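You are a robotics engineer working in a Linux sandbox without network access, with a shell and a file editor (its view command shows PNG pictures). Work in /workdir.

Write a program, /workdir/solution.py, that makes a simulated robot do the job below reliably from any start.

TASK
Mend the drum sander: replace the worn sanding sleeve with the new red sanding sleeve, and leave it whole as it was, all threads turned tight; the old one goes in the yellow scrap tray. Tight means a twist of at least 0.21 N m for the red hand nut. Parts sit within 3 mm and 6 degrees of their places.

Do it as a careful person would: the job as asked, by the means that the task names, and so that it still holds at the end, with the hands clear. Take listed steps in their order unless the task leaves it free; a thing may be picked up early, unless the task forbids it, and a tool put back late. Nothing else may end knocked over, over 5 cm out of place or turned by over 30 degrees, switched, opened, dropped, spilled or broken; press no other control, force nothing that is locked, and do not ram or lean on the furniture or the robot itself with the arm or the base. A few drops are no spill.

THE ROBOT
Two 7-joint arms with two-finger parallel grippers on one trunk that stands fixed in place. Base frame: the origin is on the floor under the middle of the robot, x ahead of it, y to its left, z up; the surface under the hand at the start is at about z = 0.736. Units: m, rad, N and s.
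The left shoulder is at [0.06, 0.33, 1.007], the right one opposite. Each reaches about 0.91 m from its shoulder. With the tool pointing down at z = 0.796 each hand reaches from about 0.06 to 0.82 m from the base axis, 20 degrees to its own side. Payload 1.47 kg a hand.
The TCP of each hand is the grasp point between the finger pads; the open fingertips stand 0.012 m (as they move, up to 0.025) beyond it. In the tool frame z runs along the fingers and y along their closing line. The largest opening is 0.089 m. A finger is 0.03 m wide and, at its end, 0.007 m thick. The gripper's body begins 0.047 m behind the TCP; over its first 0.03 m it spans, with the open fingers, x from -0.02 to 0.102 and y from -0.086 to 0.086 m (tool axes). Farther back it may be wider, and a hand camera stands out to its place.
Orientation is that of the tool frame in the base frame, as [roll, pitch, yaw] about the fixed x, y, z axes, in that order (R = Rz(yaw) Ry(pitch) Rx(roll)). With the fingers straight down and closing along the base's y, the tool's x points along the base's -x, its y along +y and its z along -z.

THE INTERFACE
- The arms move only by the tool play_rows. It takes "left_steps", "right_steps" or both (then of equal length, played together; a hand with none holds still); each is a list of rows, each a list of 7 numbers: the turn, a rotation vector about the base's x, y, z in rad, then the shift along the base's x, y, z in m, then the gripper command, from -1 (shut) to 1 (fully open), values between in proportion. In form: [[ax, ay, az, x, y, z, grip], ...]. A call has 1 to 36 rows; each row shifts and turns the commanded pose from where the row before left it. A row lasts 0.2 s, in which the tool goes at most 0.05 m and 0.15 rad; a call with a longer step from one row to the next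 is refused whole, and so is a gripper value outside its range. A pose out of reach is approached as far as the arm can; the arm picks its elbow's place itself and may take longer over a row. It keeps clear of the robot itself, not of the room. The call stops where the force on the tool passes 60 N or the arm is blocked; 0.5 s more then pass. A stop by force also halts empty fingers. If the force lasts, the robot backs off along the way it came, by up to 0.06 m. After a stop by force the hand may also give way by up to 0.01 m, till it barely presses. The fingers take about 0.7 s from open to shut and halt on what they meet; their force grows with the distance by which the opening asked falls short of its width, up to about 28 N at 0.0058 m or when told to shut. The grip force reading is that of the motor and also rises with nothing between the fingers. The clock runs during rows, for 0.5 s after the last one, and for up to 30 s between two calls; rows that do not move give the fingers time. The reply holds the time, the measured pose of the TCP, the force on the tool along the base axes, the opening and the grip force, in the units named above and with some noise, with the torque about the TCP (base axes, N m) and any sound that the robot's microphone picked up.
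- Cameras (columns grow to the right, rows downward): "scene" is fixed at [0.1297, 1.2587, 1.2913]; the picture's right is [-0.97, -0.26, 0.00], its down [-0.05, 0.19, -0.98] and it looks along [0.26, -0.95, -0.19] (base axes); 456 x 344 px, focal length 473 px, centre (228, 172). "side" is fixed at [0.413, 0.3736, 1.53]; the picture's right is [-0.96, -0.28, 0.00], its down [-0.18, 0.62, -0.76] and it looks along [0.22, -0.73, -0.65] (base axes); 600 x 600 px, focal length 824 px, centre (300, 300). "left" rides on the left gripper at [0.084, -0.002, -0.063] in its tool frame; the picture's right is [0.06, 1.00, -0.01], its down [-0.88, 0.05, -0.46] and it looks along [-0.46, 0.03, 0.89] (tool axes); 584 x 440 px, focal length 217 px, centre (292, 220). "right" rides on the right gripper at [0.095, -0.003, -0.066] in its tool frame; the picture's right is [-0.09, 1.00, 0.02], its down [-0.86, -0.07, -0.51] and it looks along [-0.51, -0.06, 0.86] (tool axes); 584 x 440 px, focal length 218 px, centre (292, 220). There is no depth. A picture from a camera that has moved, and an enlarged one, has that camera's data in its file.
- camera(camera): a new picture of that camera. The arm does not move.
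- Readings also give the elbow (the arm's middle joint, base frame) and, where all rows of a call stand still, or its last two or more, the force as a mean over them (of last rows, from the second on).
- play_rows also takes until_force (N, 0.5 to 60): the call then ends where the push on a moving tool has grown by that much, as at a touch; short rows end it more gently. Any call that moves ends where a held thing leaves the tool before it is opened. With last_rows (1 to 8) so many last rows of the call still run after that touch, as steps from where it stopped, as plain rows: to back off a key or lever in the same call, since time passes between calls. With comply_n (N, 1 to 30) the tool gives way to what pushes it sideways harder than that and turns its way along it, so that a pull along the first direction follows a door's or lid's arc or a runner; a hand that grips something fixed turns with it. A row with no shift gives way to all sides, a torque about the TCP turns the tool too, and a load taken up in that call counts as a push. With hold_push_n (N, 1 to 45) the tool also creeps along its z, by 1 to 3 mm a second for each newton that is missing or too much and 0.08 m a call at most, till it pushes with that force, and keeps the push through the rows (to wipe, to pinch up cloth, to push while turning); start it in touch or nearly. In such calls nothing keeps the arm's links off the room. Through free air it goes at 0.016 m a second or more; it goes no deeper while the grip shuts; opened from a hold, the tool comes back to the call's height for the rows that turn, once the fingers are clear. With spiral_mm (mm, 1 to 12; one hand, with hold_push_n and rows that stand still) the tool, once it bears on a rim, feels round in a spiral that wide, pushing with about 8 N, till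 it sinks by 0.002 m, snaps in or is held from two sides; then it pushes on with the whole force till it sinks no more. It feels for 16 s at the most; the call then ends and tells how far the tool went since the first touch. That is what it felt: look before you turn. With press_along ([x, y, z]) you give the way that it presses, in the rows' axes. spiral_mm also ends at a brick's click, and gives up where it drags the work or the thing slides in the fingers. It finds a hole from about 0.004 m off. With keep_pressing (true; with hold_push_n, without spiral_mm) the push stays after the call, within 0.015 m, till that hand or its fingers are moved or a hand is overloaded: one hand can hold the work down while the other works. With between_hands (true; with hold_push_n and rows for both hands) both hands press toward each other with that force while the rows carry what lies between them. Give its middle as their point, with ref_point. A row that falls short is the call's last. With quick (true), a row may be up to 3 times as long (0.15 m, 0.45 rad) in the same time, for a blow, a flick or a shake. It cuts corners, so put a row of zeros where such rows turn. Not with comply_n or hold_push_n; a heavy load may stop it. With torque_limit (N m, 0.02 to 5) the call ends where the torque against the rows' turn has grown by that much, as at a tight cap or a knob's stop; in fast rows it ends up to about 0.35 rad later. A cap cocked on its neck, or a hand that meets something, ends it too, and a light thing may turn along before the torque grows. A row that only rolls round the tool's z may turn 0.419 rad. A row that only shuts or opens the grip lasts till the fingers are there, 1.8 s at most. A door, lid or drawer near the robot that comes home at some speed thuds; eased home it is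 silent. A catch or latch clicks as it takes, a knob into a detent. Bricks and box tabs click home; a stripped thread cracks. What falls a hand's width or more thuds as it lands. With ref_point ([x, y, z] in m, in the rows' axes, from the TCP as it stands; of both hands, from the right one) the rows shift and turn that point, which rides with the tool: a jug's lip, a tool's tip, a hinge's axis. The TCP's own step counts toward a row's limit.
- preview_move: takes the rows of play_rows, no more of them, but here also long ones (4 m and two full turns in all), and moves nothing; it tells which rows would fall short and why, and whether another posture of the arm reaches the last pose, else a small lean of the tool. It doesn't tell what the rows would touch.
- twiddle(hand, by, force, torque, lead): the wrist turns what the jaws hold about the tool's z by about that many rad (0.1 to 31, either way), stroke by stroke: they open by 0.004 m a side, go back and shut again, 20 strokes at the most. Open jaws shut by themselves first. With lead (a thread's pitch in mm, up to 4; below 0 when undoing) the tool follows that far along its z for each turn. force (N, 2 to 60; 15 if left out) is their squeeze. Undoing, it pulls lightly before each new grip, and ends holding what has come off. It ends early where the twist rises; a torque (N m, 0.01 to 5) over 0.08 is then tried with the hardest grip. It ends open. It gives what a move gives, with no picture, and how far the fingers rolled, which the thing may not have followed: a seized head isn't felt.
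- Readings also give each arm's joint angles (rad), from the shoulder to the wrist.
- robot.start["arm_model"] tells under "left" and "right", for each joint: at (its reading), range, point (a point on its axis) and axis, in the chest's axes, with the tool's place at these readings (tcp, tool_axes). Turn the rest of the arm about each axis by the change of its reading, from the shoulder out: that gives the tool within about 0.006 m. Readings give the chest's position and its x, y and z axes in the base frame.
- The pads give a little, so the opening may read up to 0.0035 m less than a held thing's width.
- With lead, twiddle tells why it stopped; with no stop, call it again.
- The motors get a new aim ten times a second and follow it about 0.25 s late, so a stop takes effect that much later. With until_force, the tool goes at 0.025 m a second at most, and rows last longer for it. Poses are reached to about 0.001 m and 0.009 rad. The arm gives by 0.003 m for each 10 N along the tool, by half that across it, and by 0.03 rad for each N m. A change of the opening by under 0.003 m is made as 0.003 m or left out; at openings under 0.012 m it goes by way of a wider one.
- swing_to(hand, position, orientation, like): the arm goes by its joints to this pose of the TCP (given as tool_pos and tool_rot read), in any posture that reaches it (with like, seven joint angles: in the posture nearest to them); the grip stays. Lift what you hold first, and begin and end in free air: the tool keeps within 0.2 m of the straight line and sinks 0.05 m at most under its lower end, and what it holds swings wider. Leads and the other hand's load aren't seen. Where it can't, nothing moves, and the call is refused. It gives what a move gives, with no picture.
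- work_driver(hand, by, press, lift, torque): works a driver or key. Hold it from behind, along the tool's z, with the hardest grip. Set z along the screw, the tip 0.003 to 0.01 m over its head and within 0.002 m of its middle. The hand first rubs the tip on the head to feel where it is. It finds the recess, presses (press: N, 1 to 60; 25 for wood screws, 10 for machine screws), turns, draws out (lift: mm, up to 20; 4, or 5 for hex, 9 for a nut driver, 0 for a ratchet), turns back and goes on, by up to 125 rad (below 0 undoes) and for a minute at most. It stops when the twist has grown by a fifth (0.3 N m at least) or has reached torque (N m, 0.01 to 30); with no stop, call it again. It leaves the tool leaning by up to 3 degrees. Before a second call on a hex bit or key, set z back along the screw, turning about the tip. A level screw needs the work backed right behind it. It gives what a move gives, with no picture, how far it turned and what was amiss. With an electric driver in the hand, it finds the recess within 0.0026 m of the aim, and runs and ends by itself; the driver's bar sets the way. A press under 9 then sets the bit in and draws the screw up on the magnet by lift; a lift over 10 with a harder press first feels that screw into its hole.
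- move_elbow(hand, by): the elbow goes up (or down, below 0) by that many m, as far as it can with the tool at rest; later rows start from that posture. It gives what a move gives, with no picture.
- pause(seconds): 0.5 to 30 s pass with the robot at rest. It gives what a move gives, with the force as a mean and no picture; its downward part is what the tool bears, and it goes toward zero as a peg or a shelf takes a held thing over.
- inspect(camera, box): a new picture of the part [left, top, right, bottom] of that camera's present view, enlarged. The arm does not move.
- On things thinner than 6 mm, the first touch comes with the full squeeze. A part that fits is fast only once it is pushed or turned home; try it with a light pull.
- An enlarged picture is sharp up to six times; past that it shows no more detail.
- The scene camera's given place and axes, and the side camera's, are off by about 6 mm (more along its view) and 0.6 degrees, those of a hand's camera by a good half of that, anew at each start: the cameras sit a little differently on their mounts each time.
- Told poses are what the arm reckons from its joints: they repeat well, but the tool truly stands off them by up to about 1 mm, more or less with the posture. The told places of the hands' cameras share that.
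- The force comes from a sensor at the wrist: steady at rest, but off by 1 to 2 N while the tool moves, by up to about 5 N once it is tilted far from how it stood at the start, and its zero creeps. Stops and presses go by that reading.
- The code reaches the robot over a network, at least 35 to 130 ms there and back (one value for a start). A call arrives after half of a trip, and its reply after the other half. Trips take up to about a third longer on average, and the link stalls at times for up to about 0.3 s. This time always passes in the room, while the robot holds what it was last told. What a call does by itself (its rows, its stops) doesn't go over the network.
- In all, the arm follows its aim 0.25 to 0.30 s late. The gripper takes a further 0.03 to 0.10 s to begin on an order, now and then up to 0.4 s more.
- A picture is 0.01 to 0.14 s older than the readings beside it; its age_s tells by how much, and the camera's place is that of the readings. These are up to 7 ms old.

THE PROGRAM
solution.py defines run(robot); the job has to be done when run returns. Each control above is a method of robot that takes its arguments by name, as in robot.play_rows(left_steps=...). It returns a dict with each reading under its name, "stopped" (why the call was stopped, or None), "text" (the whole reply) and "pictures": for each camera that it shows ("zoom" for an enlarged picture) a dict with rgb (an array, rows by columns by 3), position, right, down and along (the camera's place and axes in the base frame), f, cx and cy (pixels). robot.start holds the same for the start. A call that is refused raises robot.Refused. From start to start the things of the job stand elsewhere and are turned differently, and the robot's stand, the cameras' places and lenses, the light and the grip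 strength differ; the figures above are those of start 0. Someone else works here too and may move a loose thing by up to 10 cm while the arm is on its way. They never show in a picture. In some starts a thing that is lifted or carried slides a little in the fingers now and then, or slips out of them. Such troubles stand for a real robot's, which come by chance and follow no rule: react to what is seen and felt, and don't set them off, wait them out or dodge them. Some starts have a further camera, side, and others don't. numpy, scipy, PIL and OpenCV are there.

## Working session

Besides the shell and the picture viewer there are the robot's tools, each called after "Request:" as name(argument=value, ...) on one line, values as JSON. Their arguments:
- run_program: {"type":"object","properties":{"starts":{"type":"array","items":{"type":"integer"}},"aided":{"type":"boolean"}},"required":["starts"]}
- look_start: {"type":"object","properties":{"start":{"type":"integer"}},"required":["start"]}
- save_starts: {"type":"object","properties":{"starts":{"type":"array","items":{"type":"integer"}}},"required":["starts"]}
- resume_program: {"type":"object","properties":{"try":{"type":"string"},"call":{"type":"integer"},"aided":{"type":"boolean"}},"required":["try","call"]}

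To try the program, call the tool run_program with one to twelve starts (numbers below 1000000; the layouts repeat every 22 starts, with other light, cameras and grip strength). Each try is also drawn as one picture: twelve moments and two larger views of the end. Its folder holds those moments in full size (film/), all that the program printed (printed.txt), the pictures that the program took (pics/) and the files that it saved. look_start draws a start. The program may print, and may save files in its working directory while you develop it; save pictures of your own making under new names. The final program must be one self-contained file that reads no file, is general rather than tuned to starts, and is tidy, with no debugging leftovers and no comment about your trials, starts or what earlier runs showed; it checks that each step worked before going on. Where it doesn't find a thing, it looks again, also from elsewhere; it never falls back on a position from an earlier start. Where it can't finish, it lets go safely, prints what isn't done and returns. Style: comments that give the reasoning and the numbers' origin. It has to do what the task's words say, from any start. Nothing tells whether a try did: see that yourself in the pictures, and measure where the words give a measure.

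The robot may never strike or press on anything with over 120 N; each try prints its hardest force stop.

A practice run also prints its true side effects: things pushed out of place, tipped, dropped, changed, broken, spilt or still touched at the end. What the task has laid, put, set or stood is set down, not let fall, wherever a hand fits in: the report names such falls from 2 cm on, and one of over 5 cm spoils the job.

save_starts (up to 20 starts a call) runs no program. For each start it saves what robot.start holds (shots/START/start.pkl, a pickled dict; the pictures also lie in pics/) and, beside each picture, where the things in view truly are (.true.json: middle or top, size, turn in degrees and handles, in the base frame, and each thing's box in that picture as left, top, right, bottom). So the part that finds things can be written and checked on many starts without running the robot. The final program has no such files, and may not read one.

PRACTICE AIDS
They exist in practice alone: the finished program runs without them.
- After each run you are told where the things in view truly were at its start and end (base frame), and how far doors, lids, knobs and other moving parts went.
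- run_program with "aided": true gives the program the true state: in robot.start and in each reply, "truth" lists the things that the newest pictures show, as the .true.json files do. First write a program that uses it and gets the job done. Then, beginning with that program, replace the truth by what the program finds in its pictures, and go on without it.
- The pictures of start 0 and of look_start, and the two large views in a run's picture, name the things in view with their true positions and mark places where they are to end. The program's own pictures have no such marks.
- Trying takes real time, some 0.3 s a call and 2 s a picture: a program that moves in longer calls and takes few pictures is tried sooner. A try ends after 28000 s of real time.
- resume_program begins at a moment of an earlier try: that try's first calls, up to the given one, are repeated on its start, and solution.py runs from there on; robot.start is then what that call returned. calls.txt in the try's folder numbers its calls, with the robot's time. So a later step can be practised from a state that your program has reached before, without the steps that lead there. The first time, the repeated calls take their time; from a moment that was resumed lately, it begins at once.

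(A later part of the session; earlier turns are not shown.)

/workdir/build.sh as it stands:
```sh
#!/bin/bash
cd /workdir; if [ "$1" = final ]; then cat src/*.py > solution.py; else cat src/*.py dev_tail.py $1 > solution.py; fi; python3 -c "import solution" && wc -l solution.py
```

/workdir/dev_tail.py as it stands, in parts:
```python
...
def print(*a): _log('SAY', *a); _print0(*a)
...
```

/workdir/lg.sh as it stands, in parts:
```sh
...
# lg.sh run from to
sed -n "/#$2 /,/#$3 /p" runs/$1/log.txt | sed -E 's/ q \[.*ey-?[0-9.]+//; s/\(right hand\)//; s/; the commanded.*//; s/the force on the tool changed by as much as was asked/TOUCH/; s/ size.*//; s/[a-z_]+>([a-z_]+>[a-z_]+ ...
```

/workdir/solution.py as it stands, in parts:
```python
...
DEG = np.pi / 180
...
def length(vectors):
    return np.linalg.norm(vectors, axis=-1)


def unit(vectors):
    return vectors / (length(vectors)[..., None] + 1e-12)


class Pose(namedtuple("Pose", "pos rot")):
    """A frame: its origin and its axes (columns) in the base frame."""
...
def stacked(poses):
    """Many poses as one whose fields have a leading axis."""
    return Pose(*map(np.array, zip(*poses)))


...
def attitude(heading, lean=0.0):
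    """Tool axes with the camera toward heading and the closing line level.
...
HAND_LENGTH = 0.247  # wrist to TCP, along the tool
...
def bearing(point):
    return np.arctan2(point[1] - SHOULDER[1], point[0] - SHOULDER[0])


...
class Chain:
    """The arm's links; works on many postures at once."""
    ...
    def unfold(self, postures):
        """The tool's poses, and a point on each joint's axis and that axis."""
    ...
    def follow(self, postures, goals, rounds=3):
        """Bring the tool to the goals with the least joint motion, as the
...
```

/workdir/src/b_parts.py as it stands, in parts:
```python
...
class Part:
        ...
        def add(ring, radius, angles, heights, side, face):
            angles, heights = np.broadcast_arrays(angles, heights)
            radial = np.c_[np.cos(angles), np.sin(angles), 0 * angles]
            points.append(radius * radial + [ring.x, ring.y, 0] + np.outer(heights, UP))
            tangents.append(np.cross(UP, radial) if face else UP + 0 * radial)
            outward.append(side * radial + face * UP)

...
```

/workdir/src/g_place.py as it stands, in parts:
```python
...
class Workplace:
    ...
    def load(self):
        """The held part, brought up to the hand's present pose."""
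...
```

```bash
cd /workdir; for s in 1 3 8 10; do echo == $s; grep -n -B2 -A1 "^REFUSED" runs/014_start$s/log.txt | sed -E 's/\(right hand\)//; s/it found no way there; nothing moved//; s/([0-9]\.[0-9]{3})[0-9]+/\1/g; s/ F \[.*Mz [-0-9.]+//; s/[a-z_]+>go_to_best>//; s/  +/ /g' | cut -c1-150 | head -34; done
```

```text
== 1
223- #221 t411 transfer>take>rise>feel until_for=10 p [ 707.8 -245.8 985. ] h7 l49 w54.2 g6 q [-0. 0. -0.1 -0. ] ey-0.31
224-FIT transfer>measure_load worn sleeve v44 m0.91 [ 714.1 -245.1 950.2] tilt [-0.1 0.1] T0 s0.985 ERR [ 0.1 -1.1 -1.8] true tilt 0 size [0.055, 0.05
225:REFUSED travel>swing [0.482, -0.386, 0.944] [ 1.4 -0.3 -1. 2.7 1.4 -0.8 -1. ]
226- #223 t413 travel>go p [ 706.9 -245.5 1015.2] h7 l49 w54.2 g5 q [-0. 0. 0. -0.] ey-0.31
227:REFUSED travel>swing [0.482, -0.386, 1.014] [ 1.4 -0.5 -0.9 2.5 1.6 -1. -1.4]
228- #224 t415 travel>go p [ 628.1 -256.2 1015.2] h7 l49 w54.2 g5 q [-0. -0.1 -0.1 0. ] ey-0.33
--
231-MERIT 27 of 32
232- #228 t421 travel>go p [ 560.8 -399.3 915. ] h-8 l49 w54.2 g6 q [-0. -0. -0.4 0. ] ey-0.34
233:REFUSED travel>swing [0.542, 0.102, 1.094] [ 1.1 0.3 -0.3 1.5 -0.4 1. 1. ]
234- #229 t422 travel>go p [ 560.8 -399.1 985.1] h-8 l49 w54.2 g5 q [-0. 0. -0.2 -0. ] ey-0.33
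--
301-FIT transfer>measure_load new sleeve v59 m0.93 [ 539.7 -570.3 844. ] tilt [0.1 0.1] T0 s0.985 ERR [-0.3 -1.3 -1. ] true tilt 0 size [0.055, 0.055,
302- #293 t537 travel>go p [ 534.3 -566.2 1005.2] h-42 l49 w53.9 g6 q [-0.3 2. -0.5 -1.7] ey-0.34
303:REFUSED travel>swing [0.707, -0.246, 1.004] [ 0.1 0.2 0. 2.1 0. -0. -0. ]
304:REFUSED travel>swing [0.707, -0.246, 0.985] [ 0.1 0.2 0. 2.1 0. -0.1 -0. ]
305- #294 t539 travel>go p [ 391.9 -494.6 1114.6] h-42 l49 w53.9 g6 q [-0.2 2.3 -0.9 -2. ] ey-0.36
306:REFUSED travel>swing [0.548, -0.266, 1.114] [ 0.1 -0.5 0. 2.5 0. 0.3 -0. ]
307:REFUSED travel>swing [0.707, -0.244, 1.004] [ 1.1 0.4 -1. 2.1 0.1 0. 0.3]
308:REFUSED travel>swing [0.707, -0.244, 1.014] [ 1.1 0.3 -1. 2.1 0.1 0.1 0.3]
309:REFUSED travel>swing [0.707, -0.244, 1.084] [ 1.3 0.3 -1.2 2. -0. 0.2 0.4]
310:REFUSED travel>swing [0.708, -0.247, 1.004] [-0.8 0.4 1. 2.1 -0.1 0.1 -0.3]
311:REFUSED travel>swing [0.708, -0.247, 1.014] [-0.9 0.3 1. 2.1 -0.1 0.1 -0.3]
312:REFUSED travel>swing [0.708, -0.247, 1.084] [-1. 0.3 1.2 2. 0. 0.3 -0.4]
313:REFUSED travel>swing [0.707, -0.242, 1.004] [ 1.3 0.6 -1.2 2. -0.1 0.2 0.8]
314:REFUSED travel>swing [0.707, -0.242, 1.014] [ 1.3 0.5 -1.2 2. -0.1 0.2 0.8]
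315:REFUSED travel>swing [0.707, -0.242, 1.084] [ 1.4 0.5 -1.3 1.9 -0.1 0.4 0.7]
316:REFUSED travel>swing [0.708, -0.241, 1.034] [ 1.3 0.6 -1.2 1.8 -0.2 0.6 1.1]
317:REFUSED travel>swing [0.708, -0.241, 1.014] [ 1.3 0.6 -1.2 1.8 -0.2 0.5 1.1]
318:REFUSED travel>swing [0.708, -0.241, 1.084] [ 1.3 0.5 -1.2 1.7 -0.2 0.7 1.1]
319:REFUSED travel>swing [0.697, -0.240, 1.034] [ 0.8 0.9 -0.7 0.9 -0.3 1.6 1.7]
320:REFUSED travel>swing [0.692, -0.241, 1.044] [ 0.8 0.9 -0.7 0.9 -0.3 1.6 1.7]
321:REFUSED travel>swing [0.678, -0.243, 1.084] [ 0.8 0.8 -0.7 0.9 -0.3 1.6 1.6]
322:REFUSED travel>swing [0.710, -0.250, 1.004] [-0.8 0.5 0.9 1.8 0.6 0.6 -1.4]
== 3
244-FIT transfer>measure_load new sleeve v51 m0.94 [ 595.3 -254.5 858.3] tilt [-0.1 -0. ] T0 s0.914 ERR [-0.7 -0.5 -0.7] true tilt 0 size [0.051, 0.05
245- #243 t453 travel>go p [ 509.3 -267.4 930. ] h23 l49 w50.8 g10 q [ 1.2 -1.3 -0.7 0.8] ey-0.29
246:REFUSED travel>swing [0.699, -0.283, 0.984] [ 0.1 0.2 0. 2.2 -0. -0.1 0. ]
247- #244 t454 travel>go p [ 509.4 -267.4 1000.3] h23 l49 w50.8 g10 q [ 1. -1.6 -0.9 1.3] ey-0.23
248:REFUSED travel>swing [0.699, -0.283, 1.000] [ 0.1 0.2 0. 2.1 0. -0.1 0. ]
249- #245 t456 travel>go p [ 509. -267.6 1099.8] h23 l49 w50.8 g10 q [ 0.9 -1.8 -1.1 1.7] ey-0.20
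250:REFUSED travel>swing [0.699, -0.283, 1.100] [ 0.1 0.1 0. 2. 0. 0.2 -0. ]
251:REFUSED travel>swing [0.699, -0.281, 1.020] [ 1.2 0.3 -1.1 2.1 0.1 0.1 0.3]
252:REFUSED travel>swing [0.699, -0.281, 1.000] [ 1.1 0.3 -1.1 2.1 0.1 0. 0.3]
253:REFUSED travel>swing [0.699, -0.281, 1.100] [ 1.4 0.2 -1.4 2. -0. 0.3 0.4]
254:REFUSED travel>swing [0.700, -0.285, 1.020] [-1. 0.3 1.1 2.1 -0.1 0.1 -0.3]
255:REFUSED travel>swing [0.700, -0.285, 1.000] [-1. 0.3 1.1 2.1 -0.1 0. -0.3]
256:REFUSED travel>swing [0.700, -0.285, 1.100] [-1.2 0.2 1.4 2. 0. 0.3 -0.4]
257:REFUSED travel>swing [0.700, -0.280, 1.020] [ 1.3 0.5 -1.3 2. -0.1 0.3 0.8]
258:REFUSED travel>swing [0.700, -0.280, 1.030] [ 1.3 0.5 -1.3 2. -0.1 0.3 0.8]
259:REFUSED travel>swing [0.700, -0.280, 1.100] [ 1.4 0.4 -1.4 1.9 -0.1 0.5 0.7]
260:REFUSED travel>swing [0.700, -0.287, 1.020] [-1.2 0.5 1.3 2. 0.1 0.3 -0.8]
261:REFUSED travel>swing [0.700, -0.287, 1.000] [-1.1 0.5 1.2 2. 0.1 0.2 -0.8]
262:REFUSED travel>swing [0.700, -0.287, 1.100] [-1.3 0.4 1.4 1.9 0.1 0.5 -0.7]
263:REFUSED travel>swing [0.702, -0.288, 1.020] [-1.1 0.6 1.2 1.9 0.3 0.5 -1.2]
264:REFUSED travel>swing [0.702, -0.288, 1.030] [-1.1 0.6 1.2 1.9 0.3 0.6 -1.2]
265:REFUSED travel>swing [0.702, -0.288, 1.100] [-1.1 0.5 1.3 1.7 0.3 0.7 -1.1]
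266:REFUSED travel>swing [0.701, -0.278, 1.020] [ 1.3 0.6 -1.2 1.9 -0.3 0.5 1.2]
267:REFUSED travel>swing [0.701, -0.278, 1.030] [ 1.3 0.6 -1.2 1.9 -0.3 0.6 1.2]
268:REFUSED travel>swing [0.701, -0.278, 1.100] [ 1.3 0.5 -1.3 1.7 -0.3 0.7 1.1]
269:REFUSED travel>swing [0.702, -0.277, 1.020] [ 1.1 0.6 -1. 1.6 -0.4 0.8 1.4]
270:REFUSED travel>swing [0.702, -0.277, 1.030] [ 1.1 0.6 -1. 1.6 -0.4 0.9 1.4]
271:REFUSED travel>swing [0.702, -0.277, 1.100] [ 1.1 0.6 -1.1 1.5 -0.4 1. 1.3]
272-SAY new sleeve: there is no free way for the hand; trying again
273- #246 t461 transfer>back_off>feel until_for=8 p [ 509. -267.6 1099.6] h23 l49 w50.8 g10 q [ 0.9 -1.8 -1.1 1.7] ey-0.21
274-FIT transfer>measure_load new sleeve v52 m0.92 [ 515.8 -264.9 1065.8] tilt [-0.2 -0.1] T0 s0.914 ERR [-0.2 -0.9 -0.2] true tilt 0 size [0.051, 0.0
275:REFUSED travel>swing [0.699, -0.283, 1.020] [ 0.1 0.1 0. 2.1 0. 0. -0. ]
276:REFUSED travel>swing [0.699, -0.283, 1.000] [ 0.1 0.2 0. 2.1 0. -0.1 0. ]
277:REFUSED travel>swing [0.699, -0.283, 1.100] [ 0.1 0.1 0. 2. 0. 0.2 -0. ]
== 8
330-FIT transfer>measure_load new sleeve v62 m0.94 [591.4 -81.2 850.1] tilt [-0.1 -0.1] T0 s0.919 ERR [ 1.4 -0.2 -0.9] true tilt 0 size [0.052, 0.052,
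331- #329 t569 travel>go p [585.4 -86. 978.1] h40 l49 w51.2 g13 q [-0.2 -1.8 -0.5 1.5] ey-0.30
332:REFUSED travel>swing [0.660, 0.004, 0.978] [ 0.5 0.3 -0. 2. -0. -0.1 0. ]
333- #330 t570 travel>go p [ 584.9 -86.3 1048.2] h40 l49 w51.2 g12 q [-0.4 -2.2 -0.6 2. ] ey-0.29
334:REFUSED travel>swing [0.591, -0.034, 1.048] [ 0.5 0. -0. 2.2 -0. 0.1 0. ]
335- #331 t571 travel>go p [ 584.5 -86.3 1118.4] h40 l49 w51.2 g12 q [-0.4 -2.4 -0.8 2.3] ey-0.29
336:REFUSED travel>swing [0.591, -0.034, 1.118] [ 0.5 -0.1 -0. 2.1 -0. 0.3 0. ]
337:REFUSED travel>swing [0.660, 0.006, 1.008] [ 1.3 0.4 -0.8 1.9 0. 0.1 0.4]
338:REFUSED travel>swing [0.660, 0.006, 0.988] [ 1.2 0.5 -0.8 1.9 0. 0.1 0.4]
339:REFUSED travel>swing [0.660, 0.006, 1.088] [ 1.3 0.3 -0.9 1.8 -0. 0.3 0.4]
340:REFUSED travel>swing [0.662, 0.003, 1.008] [-0.2 0.4 0.8 1.9 -0. 0.1 -0.4]
341:REFUSED travel>swing [0.662, 0.003, 0.988] [-0.2 0.5 0.8 1.9 -0. 0. -0.4]
342:REFUSED travel>swing [0.662, 0.003, 1.088] [-0.3 0.3 0.9 1.8 0. 0.3 -0.4]
343:REFUSED travel>swing [0.660, 0.008, 1.008] [ 1.5 0.6 -1.1 1.8 -0.1 0.3 0.8]
344:REFUSED travel>swing [0.660, 0.008, 0.988] [ 1.5 0.6 -1. 1.9 -0.1 0.2 0.8]
345:REFUSED travel>swing [0.660, 0.008, 1.088] [ 1.5 0.5 -1.1 1.7 -0.1 0.5 0.7]
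346:REFUSED travel>swing [0.660, 0.010, 1.008] [ 1.5 0.7 -1.1 1.7 -0.2 0.6 1.1]
347:REFUSED travel>swing [0.660, 0.010, 0.988] [ 1.5 0.7 -1.1 1.7 -0.2 0.5 1.1]
348:REFUSED travel>swing [0.660, 0.010, 1.088] [ 1.5 0.6 -1.1 1.5 -0.2 0.7 1. ]
349:REFUSED travel>swing [0.669, 0.000, 1.038] [-0.1 0.9 0.8 0.9 0.3 1.3 -1.5]
350:REFUSED travel>swing [0.669, 0.000, 1.018] [-0.1 0.9 0.8 1. 0.3 1.3 -1.5]
351- #332 t574 travel>go p [ 584.8 -85.8 1178.4] h40 l49 w51.2 g14 q [-0.5 -2.5 -0.9 2.4] ey-0.28
352:REFUSED travel>swing [0.616, -0.028, 1.178] [-0.2 0.7 0.9 0.9 0.3 1.5 -1.4]
353:REFUSED travel>swing [0.667, 0.000, 1.008] [-0.1 0.6 0.6 1.4 0.6 1. -1.5]
354:REFUSED travel>swing [0.667, 0.000, 1.018] [-0.1 0.6 0.6 1.4 0.6 1. -1.5]
355:REFUSED travel>swing [0.667, 0.000, 1.088] [-0.1 0.6 0.6 1.2 0.6 1.1 -1.4]
356:REFUSED travel>swing [0.665, 0.000, 1.008] [ 0.2 0.4 0.1 1.6 0.9 0.8 -1.5]
357:REFUSED travel>swing [0.665, 0.000, 1.018] [ 0.3 0.4 0.1 1.6 0.9 0.8 -1.5]
358:REFUSED travel>swing [0.665, 0.000, 1.088] [ 0.3 0.4 0.1 1.5 0.8 0.9 -1.4]
359-SAY new sleeve: there is no free way for the hand; trying again
360- #333 t576 transfer>back_off>feel until_for=8 p [ 584.9 -86. 1178.3] h40 l49 w51.2 g13 q [-0.5 -2.5 -0.9 2.4] ey-0.28
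361-FIT transfer>measure_load new sleeve v63 m0.90 [ 591.3 -81.6 1147.3] tilt [ 0.1 -0.3] T0 s0.919 ERR [ 1.3 -0.6 -1.7] true tilt 0 size [0.052, 0.05
362:REFUSED travel>swing [0.661, 0.004, 1.008] [ 0.5 0.3 -0. 1.9 -0. 0. 0. ]
363:REFUSED travel>swing [0.661, 0.004, 0.988] [ 0.5 0.3 -0. 2. -0. -0. 0. ]
== 10
220-FIT transfer>measure_load worn sleeve v44 m0.90 [ 681.7 -101.4 939.1] tilt [-0. -0.2] T0 s0.908 ERR [-0.3 -0.4 -0.9] true tilt 0 size [0.051, 0.05
221- #219 t385 travel>go p [ 675. -103.8 980.7] h20 l49 w50.1 g9 q [-0. 0.1 -0.1 -0. ] ey-0.29
222:REFUSED travel>swing [0.568, -0.232, 0.980] [-0.3 0. 0.1 2.3 -1.8 -0.5 1.4]
223- #220 t386 travel>go p [ 675.1 -103.8 990.7] h20 l49 w50.1 g9 q [-0. 0.1 -0.1 -0. ] ey-0.29
224:REFUSED travel>swing [0.568, -0.232, 0.990] [-0.3 0. 0.1 2.2 -1.9 -0.5 1.5]
225- #221 t388 travel>go p [ 675. -103.5 1090.5] h20 l49 w50.1 g10 q [-0.1 0. 0.2 -0. ] ey-0.30
226:REFUSED travel>swing [0.568, -0.232, 1.090] [-0.3 -0. 0.2 1.9 -2.4 -0.6 2.2]
227- #222 t391 travel>swing dq 0.03 p [ 572.1 -237.2 883.7] h71 l49 w50.1 g10 q [ 0.3 1.1 0.9 -2.2] ey-0.36
```

```bash
cd /workdir && cat t_mock.py; head -5 runs/014_start3/calls.txt | cut -c1-250; cat > t_sw.py <<'E'
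import re,glob,pickle,numpy as np
np.set_printoptions(precision=2,suppress=True,linewidth=200)
s=pickle.load(open('shots/0/start.pkl','rb')); print(np.array(s['arm_model']['right']['range']).T)
acc=[];ref=[]
for f in sorted(glob.glob('runs/01[34]_*/log.txt')):
    last=None
    for l in open(f):
        m=re.search(r' q \[([^\]]*)\]',l)
        if m:
            q=np.array(m.group(1).split(),float)
            if ' dq ' in l and last is not None: acc.append((last,q,f[5:16]))
            last=q
        elif l.startswith('REFUSED') and 'swing' in l:
            q=np.array(l[l.rindex('[')+1:l.rindex(']')].split(),float)
            if len(q)==7: ref.append((last,q[[2,4,5,6]],f[5:16]))
print(len(acc),len(ref))
print('accepted with lowest q6')
for a in sorted(acc,key=lambda a:min(a[0][2],a[1][2]))[:25]: print(*a)
print('refused with highest min q6')
seen=set()
for a in sorted(ref,key=lambda a:-min(a[0][2],a[1][2])):
    k=(tuple(a[0]),a[2])
    if k not in seen: seen.add(k); print(*a)
E
python3 t_sw.py | head -70
```

```text
from rec import *
np.set_printoptions(precision=2,suppress=True,linewidth=200)
class Rb: 
    class Refused(Exception): pass
def mock(run):
    r=Rec(run); rb=Rb(); rb.start=pickle.load(open(f'shots/{r.start%22}/start.pkl','rb')); j=Job(rb)
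    b=Bench.__new__(Bench); b.heights,b.bare,b.table,b._distance=r.d['heights'],r.d['bare'],r.d['table'],None
    j.bench=b; j.planner=Planner(j.arm,j.camera,b); j.tray=Square(*r.d['tray']); j.plate=Square(*r.d['plate'])
    f=[f for f in r.fits if 'measure_sander' in f['where']][0]
    j.place_sander(np.r_[f['pose'][0][:2],b.table],r.d['scale'])
    for n,p in r.d['parts'].items(): j.parts[n].found_at(Pose(*p))
    return j,r
def setq(j,q):
    t=j.arm.chain.unfold(np.array([q]))[0]; j.arm.joints=np.array(q); j.arm.tool=j.arm.aim=Pose(t.pos[0],t.rot[0])
if __name__=='__main__':
    j,r=mock('013_start3'); c=j.arm.chain
    for pos,q in (([.5878,-.2532,.8956],[-.9,.5,-.4,0]),([.5872,-.2535,1.0321],[-1.9,.8,.1,-.3])):
        Q,ok=c.follow(np.array([[-q[0],.4,q[0],1.9,*q[1:]]]),stacked([Pose(np.array(pos),attitude(-7*DEG,49*DEG))]),20); setq(j,Q[0]); print(Q,ok)
        j.arm.opening=.05; j.hold=j.parts['new sleeve'],j.arm.tool; j.parts['new sleeve'].pose=Pose(j.arm.tool.pos+[.007,-.001,-.0625],UPRIGHT)
        j.arm.go=lambda g:print('go',g.pos)
        def sw(g,p):
            print('swing',g.pos,p); print(c.unfold(np.linspace(j.arm.joints,p,6))[0].pos.T)
        j.arm.swing=sw
        j.carry_over(j.seat(j.parts['new sleeve']))
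1 3.5 s play_rows
2 5.5 s play_rows
3 8.2 s swing_to
4 8.3 s camera
5 9.5 s swing_to
[[-3.05 -2.02 -3.05 -0.05 -3.05 -1.66 -3.05]
 [ 3.05  2.06  3.05  3.16  3.05  3.11  3.05]]
994 166
accepted with lowest q6
[ 0.9 -1.8 -1.1  1.7] [ 1.  -1.2 -0.5  0.7] 014_start3/
[-0.2  2.3 -0.9 -2. ] [-0.2  2.1 -0.6 -1.7] 014_start1/
[-0.5 -2.5 -0.9  2.4] [ 0.2 -2.  -0.4  1.6] 014_start8/
[-0.3  2.4 -0.6 -2.1] [-2.   0.2  0.3  0.5] 014_start1/
[-0.1 -0.  -0.1  0. ] [-0.1  0.  -0.6 -0. ] 014_start11
[-0.  -0.  -0.6  0. ] [-0.6  0.1 -0.2  0.4] 014_start11
[ 0.  -0.  -0.5 -0. ] [ 0.   0.  -0.6 -0. ] 014_start2/
[-0.1 -0.  -0.5  0. ] [ 0.   0.  -0.6 -0. ] 014_start5/
[-0.4 -0.2 -0.4  0.4] [-0.3 -1.  -0.6  0.6] 014_start8/
[-0.3  0.2  1.4  1.8] [-0.3  1.2 -0.5 -1.1] 013_start1/
[-0.3  1.2 -0.5 -1.1] [-0.3  0.1  1.2 -0.3] 013_start1/
[-0.  -0.1 -0.1  0. ] [-0.   0.  -0.5  0. ] 014_start1/
[-0.   0.   1.2 -0. ] [-0.1  0.8 -0.5 -0.3] 014_start1/
[ 0.2  0.2 -0.4 -0.2] [ 0.   0.  -0.5 -0. ] 014_start12
[ 0.9 -0.7 -0.5  0.2] [ 0.1 -0.  -0.5 -0. ] 014_start3/
[ 0.1 -0.  -0.1  0. ] [-0.   0.  -0.5 -0. ] 014_start6/
[ 0.   0.  -0.3 -0. ] [ 0.1  0.  -0.5 -0. ] 014_start9/
[-0.5  0.2  1.4  1.8] [-0.3  1.2 -0.4 -1. ] 013_start2/
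[-0.3  1.2 -0.4 -1. ] [-0.3  0.1  1.2 -0.4] 013_start2/
[-0.3  0.2  1.4  1.8] [-0.3  1.2 -0.4 -1. ] 013_start3/
[-0.3  1.2 -0.4 -1. ] [-0.2  0.1  1.2 -0.3] 013_start3/
[ 0.2  0.2 -0.4 -0.2] [-0.9  0.5 -0.4  0.1] 013_start3/
[ 0.2  0.2 -0.4 -0.2] [ 0.  -0.  -0.4 -0. ] 014_start10
[ 0.   0.  -0.4 -0. ] [ 0.   0.  -0.4 -0. ] 014_start2/
[ 0.1  0.1 -0.4 -0.1] [ 0.9 -0.4 -0.4 -0.1] 014_start3/
refused with highest min q6
[-0.  -0.  -0.4  0. ] [-0.3 -0.4  1.   1. ] 014_start1/
[-0.3  2.  -0.5 -1.7] [ 0.  0. -0. -0.] 014_start1/
[-0.   0.1 -0.1 -0. ] [ 0.1 -1.8 -0.5  1.4] 014_start10
[-0.2 -1.8 -0.5  1.5] [-0.  -0.  -0.1  0. ] 014_start8/
[-0.1  0.   0.2 -0. ] [ 0.2 -2.4 -0.6  2.2] 014_start10
[-0.4 -2.2 -0.6  2. ] [-0.  -0.   0.1  0. ] 014_start8/
[ 1.2 -1.3 -0.7  0.8] [ 0.  -0.  -0.1  0. ] 014_start3/
[-0.   0.  -0.1 -0. ] [-1.   1.4 -0.8 -1. ] 014_start1/
[-0.4 -2.4 -0.8  2.3] [-0.  -0.   0.3  0. ] 014_start8/
[-0.2  2.3 -0.9 -2. ] [ 0.   0.   0.3 -0. ] 014_start1/
[ 1.  -1.6 -0.9  1.3] [ 0.   0.  -0.1  0. ] 014_start3/
[-0.5 -2.5 -0.9  2.4] [ 0.9  0.3  1.5 -1.4] 014_start8/
[-0.  0.  0. -0.] [-0.9  1.6 -1.  -1.4] 014_start1/
[ 0.9 -1.8 -1.1  1.7] [ 0.   0.   0.2 -0. ] 014_start3/
```

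```bash
cd /workdir && ./build.sh && cat > t_sw2.py <<'E'
import re,glob,pickle,numpy as np
from solution import *
import builtins; print=builtins.print
np.set_printoptions(precision=2,suppress=True,linewidth=200)
s=pickle.load(open('shots/0/start.pkl','rb')); c=Chain(s,'right')
def full(p,h,l,q):
    g=Pose(p,attitude(h,l)); best=None
    f=bearing(g.pos-HAND_LENGTH*g.rot[:,2])
    seeds=np.array([[f-q[0]*k,a,q[0],2.0,*q[1:]] for a in(-.5,0,.5) for k in (0.5,1)])
    Q,ok=c.follow(seeds,stacked([g]*6),25)
    e=abs(Q[:,[2,4,5,6]]-q).max(1); return Q[e.argmin()],e.min()
def feat(a,b):
    T,P,A=c.unfold(np.linspace(a,b,30)); p=T.pos; d=unit(p[-1]-p[0]); o=p-p[0]; dev=length(o-np.outer(np.clip(o@d,0,length(p[-1]-p[0])),d)).max()
    sag=p[[0,-1],2].min()-p[:,2].min()
    z=np.degrees(np.arccos(-T.rot[:,2,2])); roll=np.degrees(np.arcsin(abs(T.rot[:,2,1]))).max()
    return np.array([dev,sag,z.max()-z[[0,-1]].max(),z[[0,-1]].min()-z.min(),roll,P[[0,-1],5,2].min()-P[:,5,2].min()])
rows=[]
for f in sorted(glob.glob('runs/014_*/log.txt')):
    last=None;n=0
    for l in open(f):
        m=re.search(r'p \[([^\]]*)\] h(\S+) l(\S+) .* g(\d+) q \[([^\]]*)\]',l)
        if m:
            cur=(np.array(m.group(1).split(),float)/1000,float(m.group(2))*DEG,float(m.group(3))*DEG,np.array(m.group(5).split(),float))
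            w=float(re.search(r' w([-\d.]+) g',l).group(1))
            if ' dq ' in l and last is not None and abs(cur[3]-last[3]).max()>.5 and n<40:
                n+=1;a,e=full(*last);b,e2=full(*cur)
                if max(e,e2)<.3: rows.append((1,feat(a,b),w,int(m.group(4))))
            last=cur
        elif l.startswith('REFUSED') and 'swing' in l:
            q=np.array(l[l.rindex('[')+1:l.rindex(']')].split(),float); a,e=full(*last)
            if e<.3: rows.append((0,feat(a,q),w,0))
A=np.array([r[1] for r in rows if r[0]]);R=np.array([r[1] for r in rows if not r[0]]);H=np.array([r[1] for r in rows if r[0] and r[2]>10 and r[3]>3])
print('dev sag tilt+ tilt- roll wristsag')
for n,X in(('acc',A),('acc held',H),('ref',R)): print(n,len(X)); print(np.percentile(X,[0,5,50,95,100],axis=0))
print(R[::8])
E
python3 t_sw2.py
```

```text
1952 solution.py
dev sag tilt+ tilt- roll wristsag
acc 392
[[ 0.    0.     nan   nan  0.    0.  ]
 [ 0.    0.     nan   nan  0.    0.  ]
 [ 0.02  0.     nan   nan  4.24  0.  ]
 [ 0.06  0.02   nan   nan 24.81  0.01]
 [ 0.11  0.03   nan   nan 30.11  0.05]]
acc held 91
[[0.   0.    nan  nan 0.   0.  ]
 [0.   0.    nan  nan 0.05 0.  ]
 [0.01 0.01  nan  nan 1.5  0.  ]
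 [0.04 0.02  nan  nan 3.88 0.01]
 [0.08 0.03  nan  nan 7.54 0.01]]
ref 166
[[ 0.03  0.    0.    0.    0.93  0.  ]
 [ 0.09  0.   11.12  0.    2.17  0.  ]
 [ 0.15  0.   24.96  0.   14.41  0.  ]
 [ 0.24  0.02 38.98 16.94 33.31  0.02]
 [ 0.46  0.03 85.07 28.48 44.88  0.04]]
[[ 0.09  0.   15.09  0.    4.28  0.  ]
 [ 0.14  0.   21.1   0.   16.19  0.  ]
 [ 0.16  0.   19.87  3.95 26.75  0.  ]
 [ 0.17  0.   21.95  0.   16.01  0.  ]
 [ 0.14  0.   21.11  0.   16.19  0.  ]
 [ 0.16  0.   19.88  3.94 26.75  0.  ]
 [ 0.17  0.   21.96  0.   16.01  0.  ]
 [ 0.09  0.   21.72  0.    3.33  0.  ]
 [ 0.12  0.   21.65  0.   10.03  0.  ]
 [ 0.18  0.   25.34  3.82 21.17  0.  ]
 [ 0.15  0.01 22.51  0.   17.45  0.02]
 [ 0.13  0.   22.47  0.    7.17  0.  ]
 [ 0.18  0.   25.32  3.83 21.17  0.  ]
 [ 0.15  0.01 22.48  0.   17.43  0.02]
 [ 0.09  0.   18.88  0.    1.93  0.  ]
 [ 0.1   0.   17.96  0.    3.83  0.  ]
 [ 0.24  0.02 42.18 15.02 30.18  0.01]
 [ 0.16  0.   30.58  0.    1.65  0.  ]
 [ 0.15  0.   23.92  0.    4.95  0.  ]
 [ 0.24  0.03 40.26 16.08 31.16  0.  ]
 [ 0.11  0.   29.37  0.    3.45  0.  ]]/workdir/t_sw2.py:15: RuntimeWarning: invalid value encountered in arccos
  z=np.degrees(np.arccos(-T.rot[:,2,2])); roll=np.degrees(np.arcsin(abs(T.rot[:,2,1]))).max()
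```

```bash
cd /workdir && sed -i 's/np.arccos(-T.rot\[:,2,2\])/np.arccos(np.clip(-T.rot[:,2,2],-1,1))/; s/^print(R\[::8\])/print(R[np.argsort(R[:,2])[:10]]); print(H[np.argsort(-H[:,2])[:6]]); print(A[np.argsort(-A[:,2])[:4]])/' t_sw2.py && python3 t_sw2.py | tail -22
```

```text
 [ 0.24  0.02 38.98 16.94 33.31  0.02]
 [ 0.46  0.03 85.07 28.48 44.88  0.04]]
[[ 0.09  0.    0.    1.67  6.56  0.  ]
 [ 0.05  0.03  5.23  1.85  9.    0.04]
 [ 0.06  0.    6.12  0.    8.43  0.  ]
 [ 0.03  0.    7.1   0.    2.53  0.  ]
 [ 0.1   0.01  7.49  4.26 15.06  0.01]
 [ 0.09  0.    8.34  0.    0.93  0.  ]
 [ 0.06  0.    9.17  0.    2.56  0.  ]
 [ 0.07  0.   10.56  0.    2.13  0.  ]
 [ 0.07  0.   11.    0.    3.69  0.  ]
 [ 0.09  0.   11.5   0.    1.96  0.  ]]
[[0.04 0.   5.75 0.   0.87 0.  ]
 [0.04 0.01 5.73 0.   2.54 0.  ]
 [0.04 0.   4.48 0.   1.53 0.  ]
 [0.04 0.   4.16 0.   1.41 0.  ]
 [0.03 0.01 3.77 0.   1.51 0.  ]
 [0.02 0.01 3.76 0.   1.66 0.01]]
[[0.09 0.03 9.93 0.71 3.47 0.05]
 [0.04 0.   5.75 0.   0.87 0.  ]
 [0.04 0.01 5.73 0.   2.54 0.  ]
 [0.04 0.   4.48 0.   1.53 0.  ]]
```

```bash
cd /workdir; cat > ln.sh <<'E'
#!/bin/bash
# ln.sh run fromline toline [width]
sed -n "$2,$3p" runs/$1/log.txt | sed -E 's/ ey-?[0-9.]+//; s/\(right hand\)//; s/; the commanded.*//; s/the force on the tool changed by as much as was asked/TOUCH/; s/ size.*//; s/[a-z_>]+>([a-z_]+>[a-z_]+ )/\1/; s/ Mz [-0-9.]+//; s/  +/ /g' | cut -c1-${4:-170}
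E
chmod +x ln.sh; ./ln.sh 014_start1 232 268 200; echo; ./ln.sh 014_start6 284 297; echo; ./ln.sh 014_start4 122 135
```

```text
 #228 t421 travel>go p [ 560.8 -399.3 915. ] h-8 l49 F [ 1.2 0.1 -0.3] w54.2 g6 q [-0. -0. -0.4 0. ]
REFUSED travel>swing it found no way there; nothing moved [0.5423, 0.1029, 1.0947] [ 1.1 0.3 -0.3 1.5 -0.4 1. 1. ]
 #229 t422 travel>go p [ 560.8 -399.1 985.1] h-8 l49 F [ 1.2 -0.5 0.1] w54.2 g5 q [-0. 0. -0.2 -0. ]
 #230 t425 travel>swing dq 0.04 p [ 542. 103.6 1094.9] h-0 l33 F [ 0.8 -0.1 0.2] w54.2 g6 q [-0.2 -0.4 1. 1. ]
 #231 t426 travel>go p [ 542.2 103.1 1094.8] h0 l33 F [ 0.6 -0.1 0. ] w54.2 g5 q [-0.2 -0.4 1. 1. ]
MERIT 35 of 35
 #233 t429 travel>swing dq 0.06 p [ 543.8 -76. 1093.6] h0 l33 F [0.9 0.4 0. ] w54.2 g6 q [-0.3 -0.5 0.8 0.8]
 #234 t431 travel>go p [ 543.4 -77.3 1094. ] h0 l33 F [0.6 0.4 0.1] w54.2 g6 q [-0.3 -0.5 0.8 0.8]
MERIT 35 of 35
 #236 t433 travel>swing dq 0.01 p [ 542.8 -257.1 1094.6] h-0 l33 F [ 0.5 0.2 -0.1] w54.2 g6 q [-0.1 -0.2 0.7 0.3]
 #237 t435 travel>go p [ 542.2 -258.6 1094.6] h-0 l33 F [1. 0.8 0. ] w54.2 g5 q [-0.1 -0.2 0.7 0.3]
MERIT 35 of 35
 #239 t437 travel>swing dq 0.02 p [ 543.3 -457.5 1094.4] h0 l33 F [ 0.7 -0.1 0. ] w54.2 g6 q [ 0.1 0.3 0.7 -0.5]
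 #240 t438 travel>go p [ 543.3 -457.3 1094.6] h-0 l33 F [0.8 0.1 0.1] w54.2 g5 q [ 0.1 0.3 0.7 -0.5]
MERIT 35 of 35
FIT set_down>measure_load worn sleeve v50 m0.91 [ 540. -456.8 1059.3] tilt [15.8 -0. ] T16 s0.985 ERR [-0. -0.8 -1.7] true tilt 16
 #243 t446 set_down>go p [ 563.9 -401. 872.6] h0 l49 F [1.5 0.4 0.5] w54.2 g5 q [-0.2 2.6 0.2 -2.6]
 #244 t450 lower_load>feel until_for=3 p [ 564.4 -401.1 802.3] h0 l49 F [ 1.3 0.2 -0.1] w54.2 g6 q [-0.3 2.7 0.4 -2.8] stopped in row 20 : TOUCH
 #245 t451 lower_load>feel until_for=3 p [ 563.8 -400.7 801.5] h0 l49 F [1.3 0.4 0.5] w54.2 g6 q [-0.3 2.7 0.4 -2.8] stopped in row 3 : TOUCH
 #246 t452 lower_load>feel until_for=3 p [ 564.1 -400.7 801.3] h0 l49 F [0.7 0.3 0.1] w54.2 g5 q [-0.3 2.7 0.4 -2.8] stopped in row 3 : TOUCH
 #247 t454 let_go>set_fingers p [ 564.2 -400.7 801.3] h0 l49 F [0.6 0.2 0.3] w68.9 g0 q [-0.3 2.7 0.4 -2.8]
 #248 t458 rise>feel until_for=10 p [ 563.3 -400.4 877.4] h0 l49 F [1.4 0.2 0.3] w68.9 g0 q [-0.2 2.6 0.2 -2.6]
FIT set_down>confirm worn sleeve v51 m0.95 [ 570.4 -400.8 768.3] tilt [-0. -0.] T0 s0.985 ERR [-0.6 -0.8 -0.7] true tilt 0
 #251 t460 take>set_fingers p [ 563.1 -400.4 877. ] h0 l49 F [1.3 0.1 0.1] w68.9 g0 q [-0.2 2.6 0.2 -2.6]
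 #252 t463 travel>go p [ 563.9 -400.8 1004.8] h0 l49 F [1.4 0. 0.5] w68.9 g0 q [-0.1 1. -0. -1.1]
 #253 t466 travel>swing dq 0.03 p [ 650. -152.7 1005.2] h-43 l-9 F [-0.6 0.4 -0.4] w68.9 g0 q [0. 0.1 1.5 1. ]
 #254 t468 travel>go p [ 724.9 -129.8 876.9] h-43 l-9 F [-0.4 0.2 -0.1] w68.9 g0 q [0. 0.1 1.6 1. ]
MERIT 32 of 32
FIT take>confirm new sleeve v53 m0.92 [ 728.6 -131.1 764.2] tilt [0. 0.] T0 s0.985 ERR [ 0.6 -0.1 -0.8] true tilt 0
 #256 t470 settle>go p [ 724.8 -129.9 876.7] h-43 l-9 F [-0.4 0.4 0. ] w68.9 g0 q [0. 0.1 1.6 1. ]
 #257 t471 settle>go p [ 724.8 -129. 876.8] h-43 l-9 F [-0.4 0.4 -0.3] w68.9 g0 q [0. 0.1 1.6 1. ]
 #258 t472 settle>go p [ 724.8 -129. 877. ] h-43 l-9 F [-0.4 0.3 -0.2] w68.9 g0 q [0. 0.1 1.6 1. ] right hand out of reach, approached as far as the arm can: row 1 (row 1: the arm is stretched; short 
SAY new sleeve: out of reach; trying again
 #259 t473 back_off>set_fingers p [ 724.8 -129. 877. ] h-43 l-9 F [-0.4 0.4 -0.2] w68.9 g0 q [0. 0.1 1.6 1. ]
 #260 t474 take>set_fingers p [ 724.8 -129. 877. ] h-43 l-9 F [-0.5 0.5 -0.3] w68.9 g0 q [0. 0.1 1.6 1. ]
 #261 t478 travel>swing dq 0.04 p [ 728.9 -133.8 877.1] h92 l-8 F [-0.1 -0.4 -0.1] w68.9 g0 q [-0. -0.1 1.4 -1.2]
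 #262 t479 travel>go p [ 728.9 -134. 876.8] h92 l-8 F [-0.1 -0.4 -0.1] w68.9 g0 q [-0. -0.1 1.4 -1.2]

 #278 t496 lower_load>feel until_for=5 p [645.1 -23.5 861.2] h28 l39 F [-0.5 -0.1 0.2] w56.5 g28 q [-0. 0.1 -0.1 -0.1] stopped in row 17 : TOUCH
 #279 t497 let_go>set_fingers p [645.1 -23.5 861.2] h28 l39 F [-0.4 0.1 0.5] w70.7 g0 q [-0. 0.1 -0.1 -0.1]
 #280 t503 rise>feel until_for=10 p [644.6 -23.2 955.3] h28 l39 F [-0.3 -0.5 0.7] w70.7 g0 q [-0.1 0.1 0.2 -0.1]
FIT mount>confirm flange v55 m0.95 [645.9 -23.3 837.2] tilt [0. 0.] T0 s0.958 ERR [-0.1 -0.3 -0.8] true tilt 0
 #282 t504 take>set_fingers p [644.6 -23.2 955.1] h28 l39 F [-0.4 -0.4 0.8] w40.0 g0 q [-0.1 0.1 0.2 -0.1]
 #283 t506 travel>go p [644.6 -23.1 987.3] h28 l39 F [-0.3 0. 0.3] w40.0 g0 q [-0.1 0.1 0.2 -0. ]
 #284 t508 travel>swing dq 0.04 p [479.9 110.2 986.2] h46 l-0 F [0.3 0.2 0.2] w40.0 g0 q [ 0. -0. 1.3 0. ]
 #285 t509 travel>go p [480.6 109.7 860.7] h46 l-0 F [0.5 0.2 0.8] w40.0 g0 q [ 0. -0. 1. 0.]
MERIT 35 of 35
FIT take>confirm spacer v56 m0.96 [480.2 109.9 755.5] tilt [-0. -0.] T0 s0.958 ERR [ 0.2 -0.1 -0.5] true tilt 0
 #287 t511 settle>go p [480.6 109.8 861.2] h46 l0 F [0.5 0.2 0.8] w40.0 g0 q [ 0. -0. 1. 0.]
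 #288 t515 come_down_on>feel until_for=4.0 p [479.9 109.5 780.3] h46 l-0 F [0.5 0. 0.3] w40.0 g0 q [ 0. -0. 0.8 0. ]
 #289 t517 grasp>set_fingers p [480.8 110.2 780.6] h46 l0 F [0.5 0.2 0.7] w0.0 g23 q [ 0. -0. 0.8 0. ]
SAY spacer: the fingers did not get it; trying again

 #128 t220 grasp>set_fingers p [671.5 -80.2 912.3] h22 l0 F [-0.1 -0.4 0.2] w32.7 g28 q [-0. 0. 1.3 -0. ]
 #129 t222 rise>feel until_for=10 p [671.5 -80.4 945.6] h22 l0 F [ 0.2 0. -0.5] w32.7 g28 q [-0. 0. 1.3 -0. ]
FIT transfer>measure_load washer v30 m0.63 [670.8 -80.6 919.9] tilt [0.2 0.4] T0 s0.944 ERR [-1.2 -0.6 -2.1] true tilt 0
 #131 t225 travel>go p [671.8 -80.4 981.2] h22 l0 F [-0.1 -0.2 -0.2] w32.7 g28 q [-0. 0. 1.5 -0. ]
 #132 t228 travel>swing dq 0.01 p [ 530.8 -129.4 980.6] h68 l-0 F [-0.2 -0.1 -0.5] w32.7 g27 q [ 0. -0. 1.2 -0.8]
 #133 t229 travel>go p [ 530.3 -128.7 847.7] h68 l-0 F [-0.5 -0.1 -0.6] w32.7 g28 q [ 0. -0. 0.8 -0.8]
MERIT 35 of 35
FIT set_down>measure_load washer v31 m0.37 [ 529.9 -130.4 821.9] tilt [0. 1.6] T2 s0.944 ERR [-1.1 -2.4 -3.1] true tilt 0
FIT set_down>measure_load washer v31 m0.40 [ 529.8 -130.7 821.6] tilt [0.2 2.5] T2 s0.944 ERR [-1.2 -2.7 -3.4] true tilt 0
SAY washer: it cannot be made out in the fingers; trying again
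 #135 t231 back_off>feel until_for=8 p [ 530.4 -128.6 848.2] h68 l-0 F [-0.5 0.2 -0.5] w32.7 g29 q [ 0. -0. 0.8 -0.8]
FIT transfer>measure_load washer v32 m0.38 [ 529.9 -130.7 822. ] tilt [0.3 1.6] T2 s0.944 ERR [-1.1 -2.7 -3. ] true tilt 0
FIT transfer>measure_load washer v32 m0.40 [ 529.7 -130.9 821.7] tilt [0.3 2.5] T2 s0.944 ERR [-1.3 -2.9 -3.3] true tilt 0
SAY washer: it cannot be made out in the fingers; trying again
```

```bash
cd /workdir && cat rec.py | head -50; python3 rec.py 2 1 014_start4:30,31 014_start1:45 014_start6:56
```

```text
import json,glob,pickle,time,sys
exec(''.join(open(f).read() for f in sorted(glob.glob('/workdir/src/*.py'))))
np.set_printoptions(precision=2,suppress=True,linewidth=200)
class Rec:
    def __init__(s,run): s.d=pickle.load(open(f'/workdir/runs/{run}/rec.pkl','rb')); s.fits=s.d['fits']; s.run=run; s.start=int(run.split('start')[1])
    def view(s,i):
        d=s.d['views'][i]; v=View({**d['pic'],'rgb':cv2.imdecode(d['pic']['rgb'],1)},Pose(*d['tool']),d['w']); v.calibrate(d['err'] if np.any(d.get('err',0)) else s.d['error']); v.white=s.d['white']; v.truth=d['truth']; return v
    def part(s,f):
        n=f['name']; return Part(n,DRUM if n=='drum' else SPINDLE if n=='spindle' else HANDLING[n].rings,f['scale'],Pose(*f['pose']))
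def runs(pat): return [Rec(f.split('/')[-2]) for f in sorted(glob.glob(f'/workdir/runs/{pat}/rec.pkl'))]
def draw(v,parts=(),others=(),k=1,txt=''):
    im=cv2.resize(v.rgb[...,::-1],None,fx=k,fy=k,interpolation=cv2.INTER_AREA if k<1 else cv2.INTER_CUBIC); im=(255*(im/255)**.6).astype(np.uint8)
    for p in parts:
        for u in v.project(v.outline(p,others,2.5)[1]): cv2.circle(im,tuple(int(x*16) for x in (u+.5)*k-.5),12,(0,255,0),-1,cv2.LINE_AA,4)
    cv2.putText(im,txt,(3,12),0,.4,(0,255,255)); return im
def mont(ims,cols):
    ims=ims+[0*ims[0]]*(-len(ims)%cols); cv2.imwrite('/workdir/pics/mont.png',np.vstack([np.hstack(ims[i:i+cols]) for i in range(0,len(ims),cols)]))
if __name__=='__main__':  # rec.py cols scale run:view ...
    ims=[]
    for a in sys.argv[3:]:
        r,vs=a.split(':'); r=Rec(r)
        for i in vs.split(','):
            i=int(i)%len(r.d['views']); ims.append(draw(r.view(i),[r.part(f) for f in r.fits if i in f['views']],k=float(sys.argv[2]),txt=f"{r.run} v{i} {r.d['views'][i]['where'][-40:]}"))
    mont(ims,int(sys.argv[1]))
```

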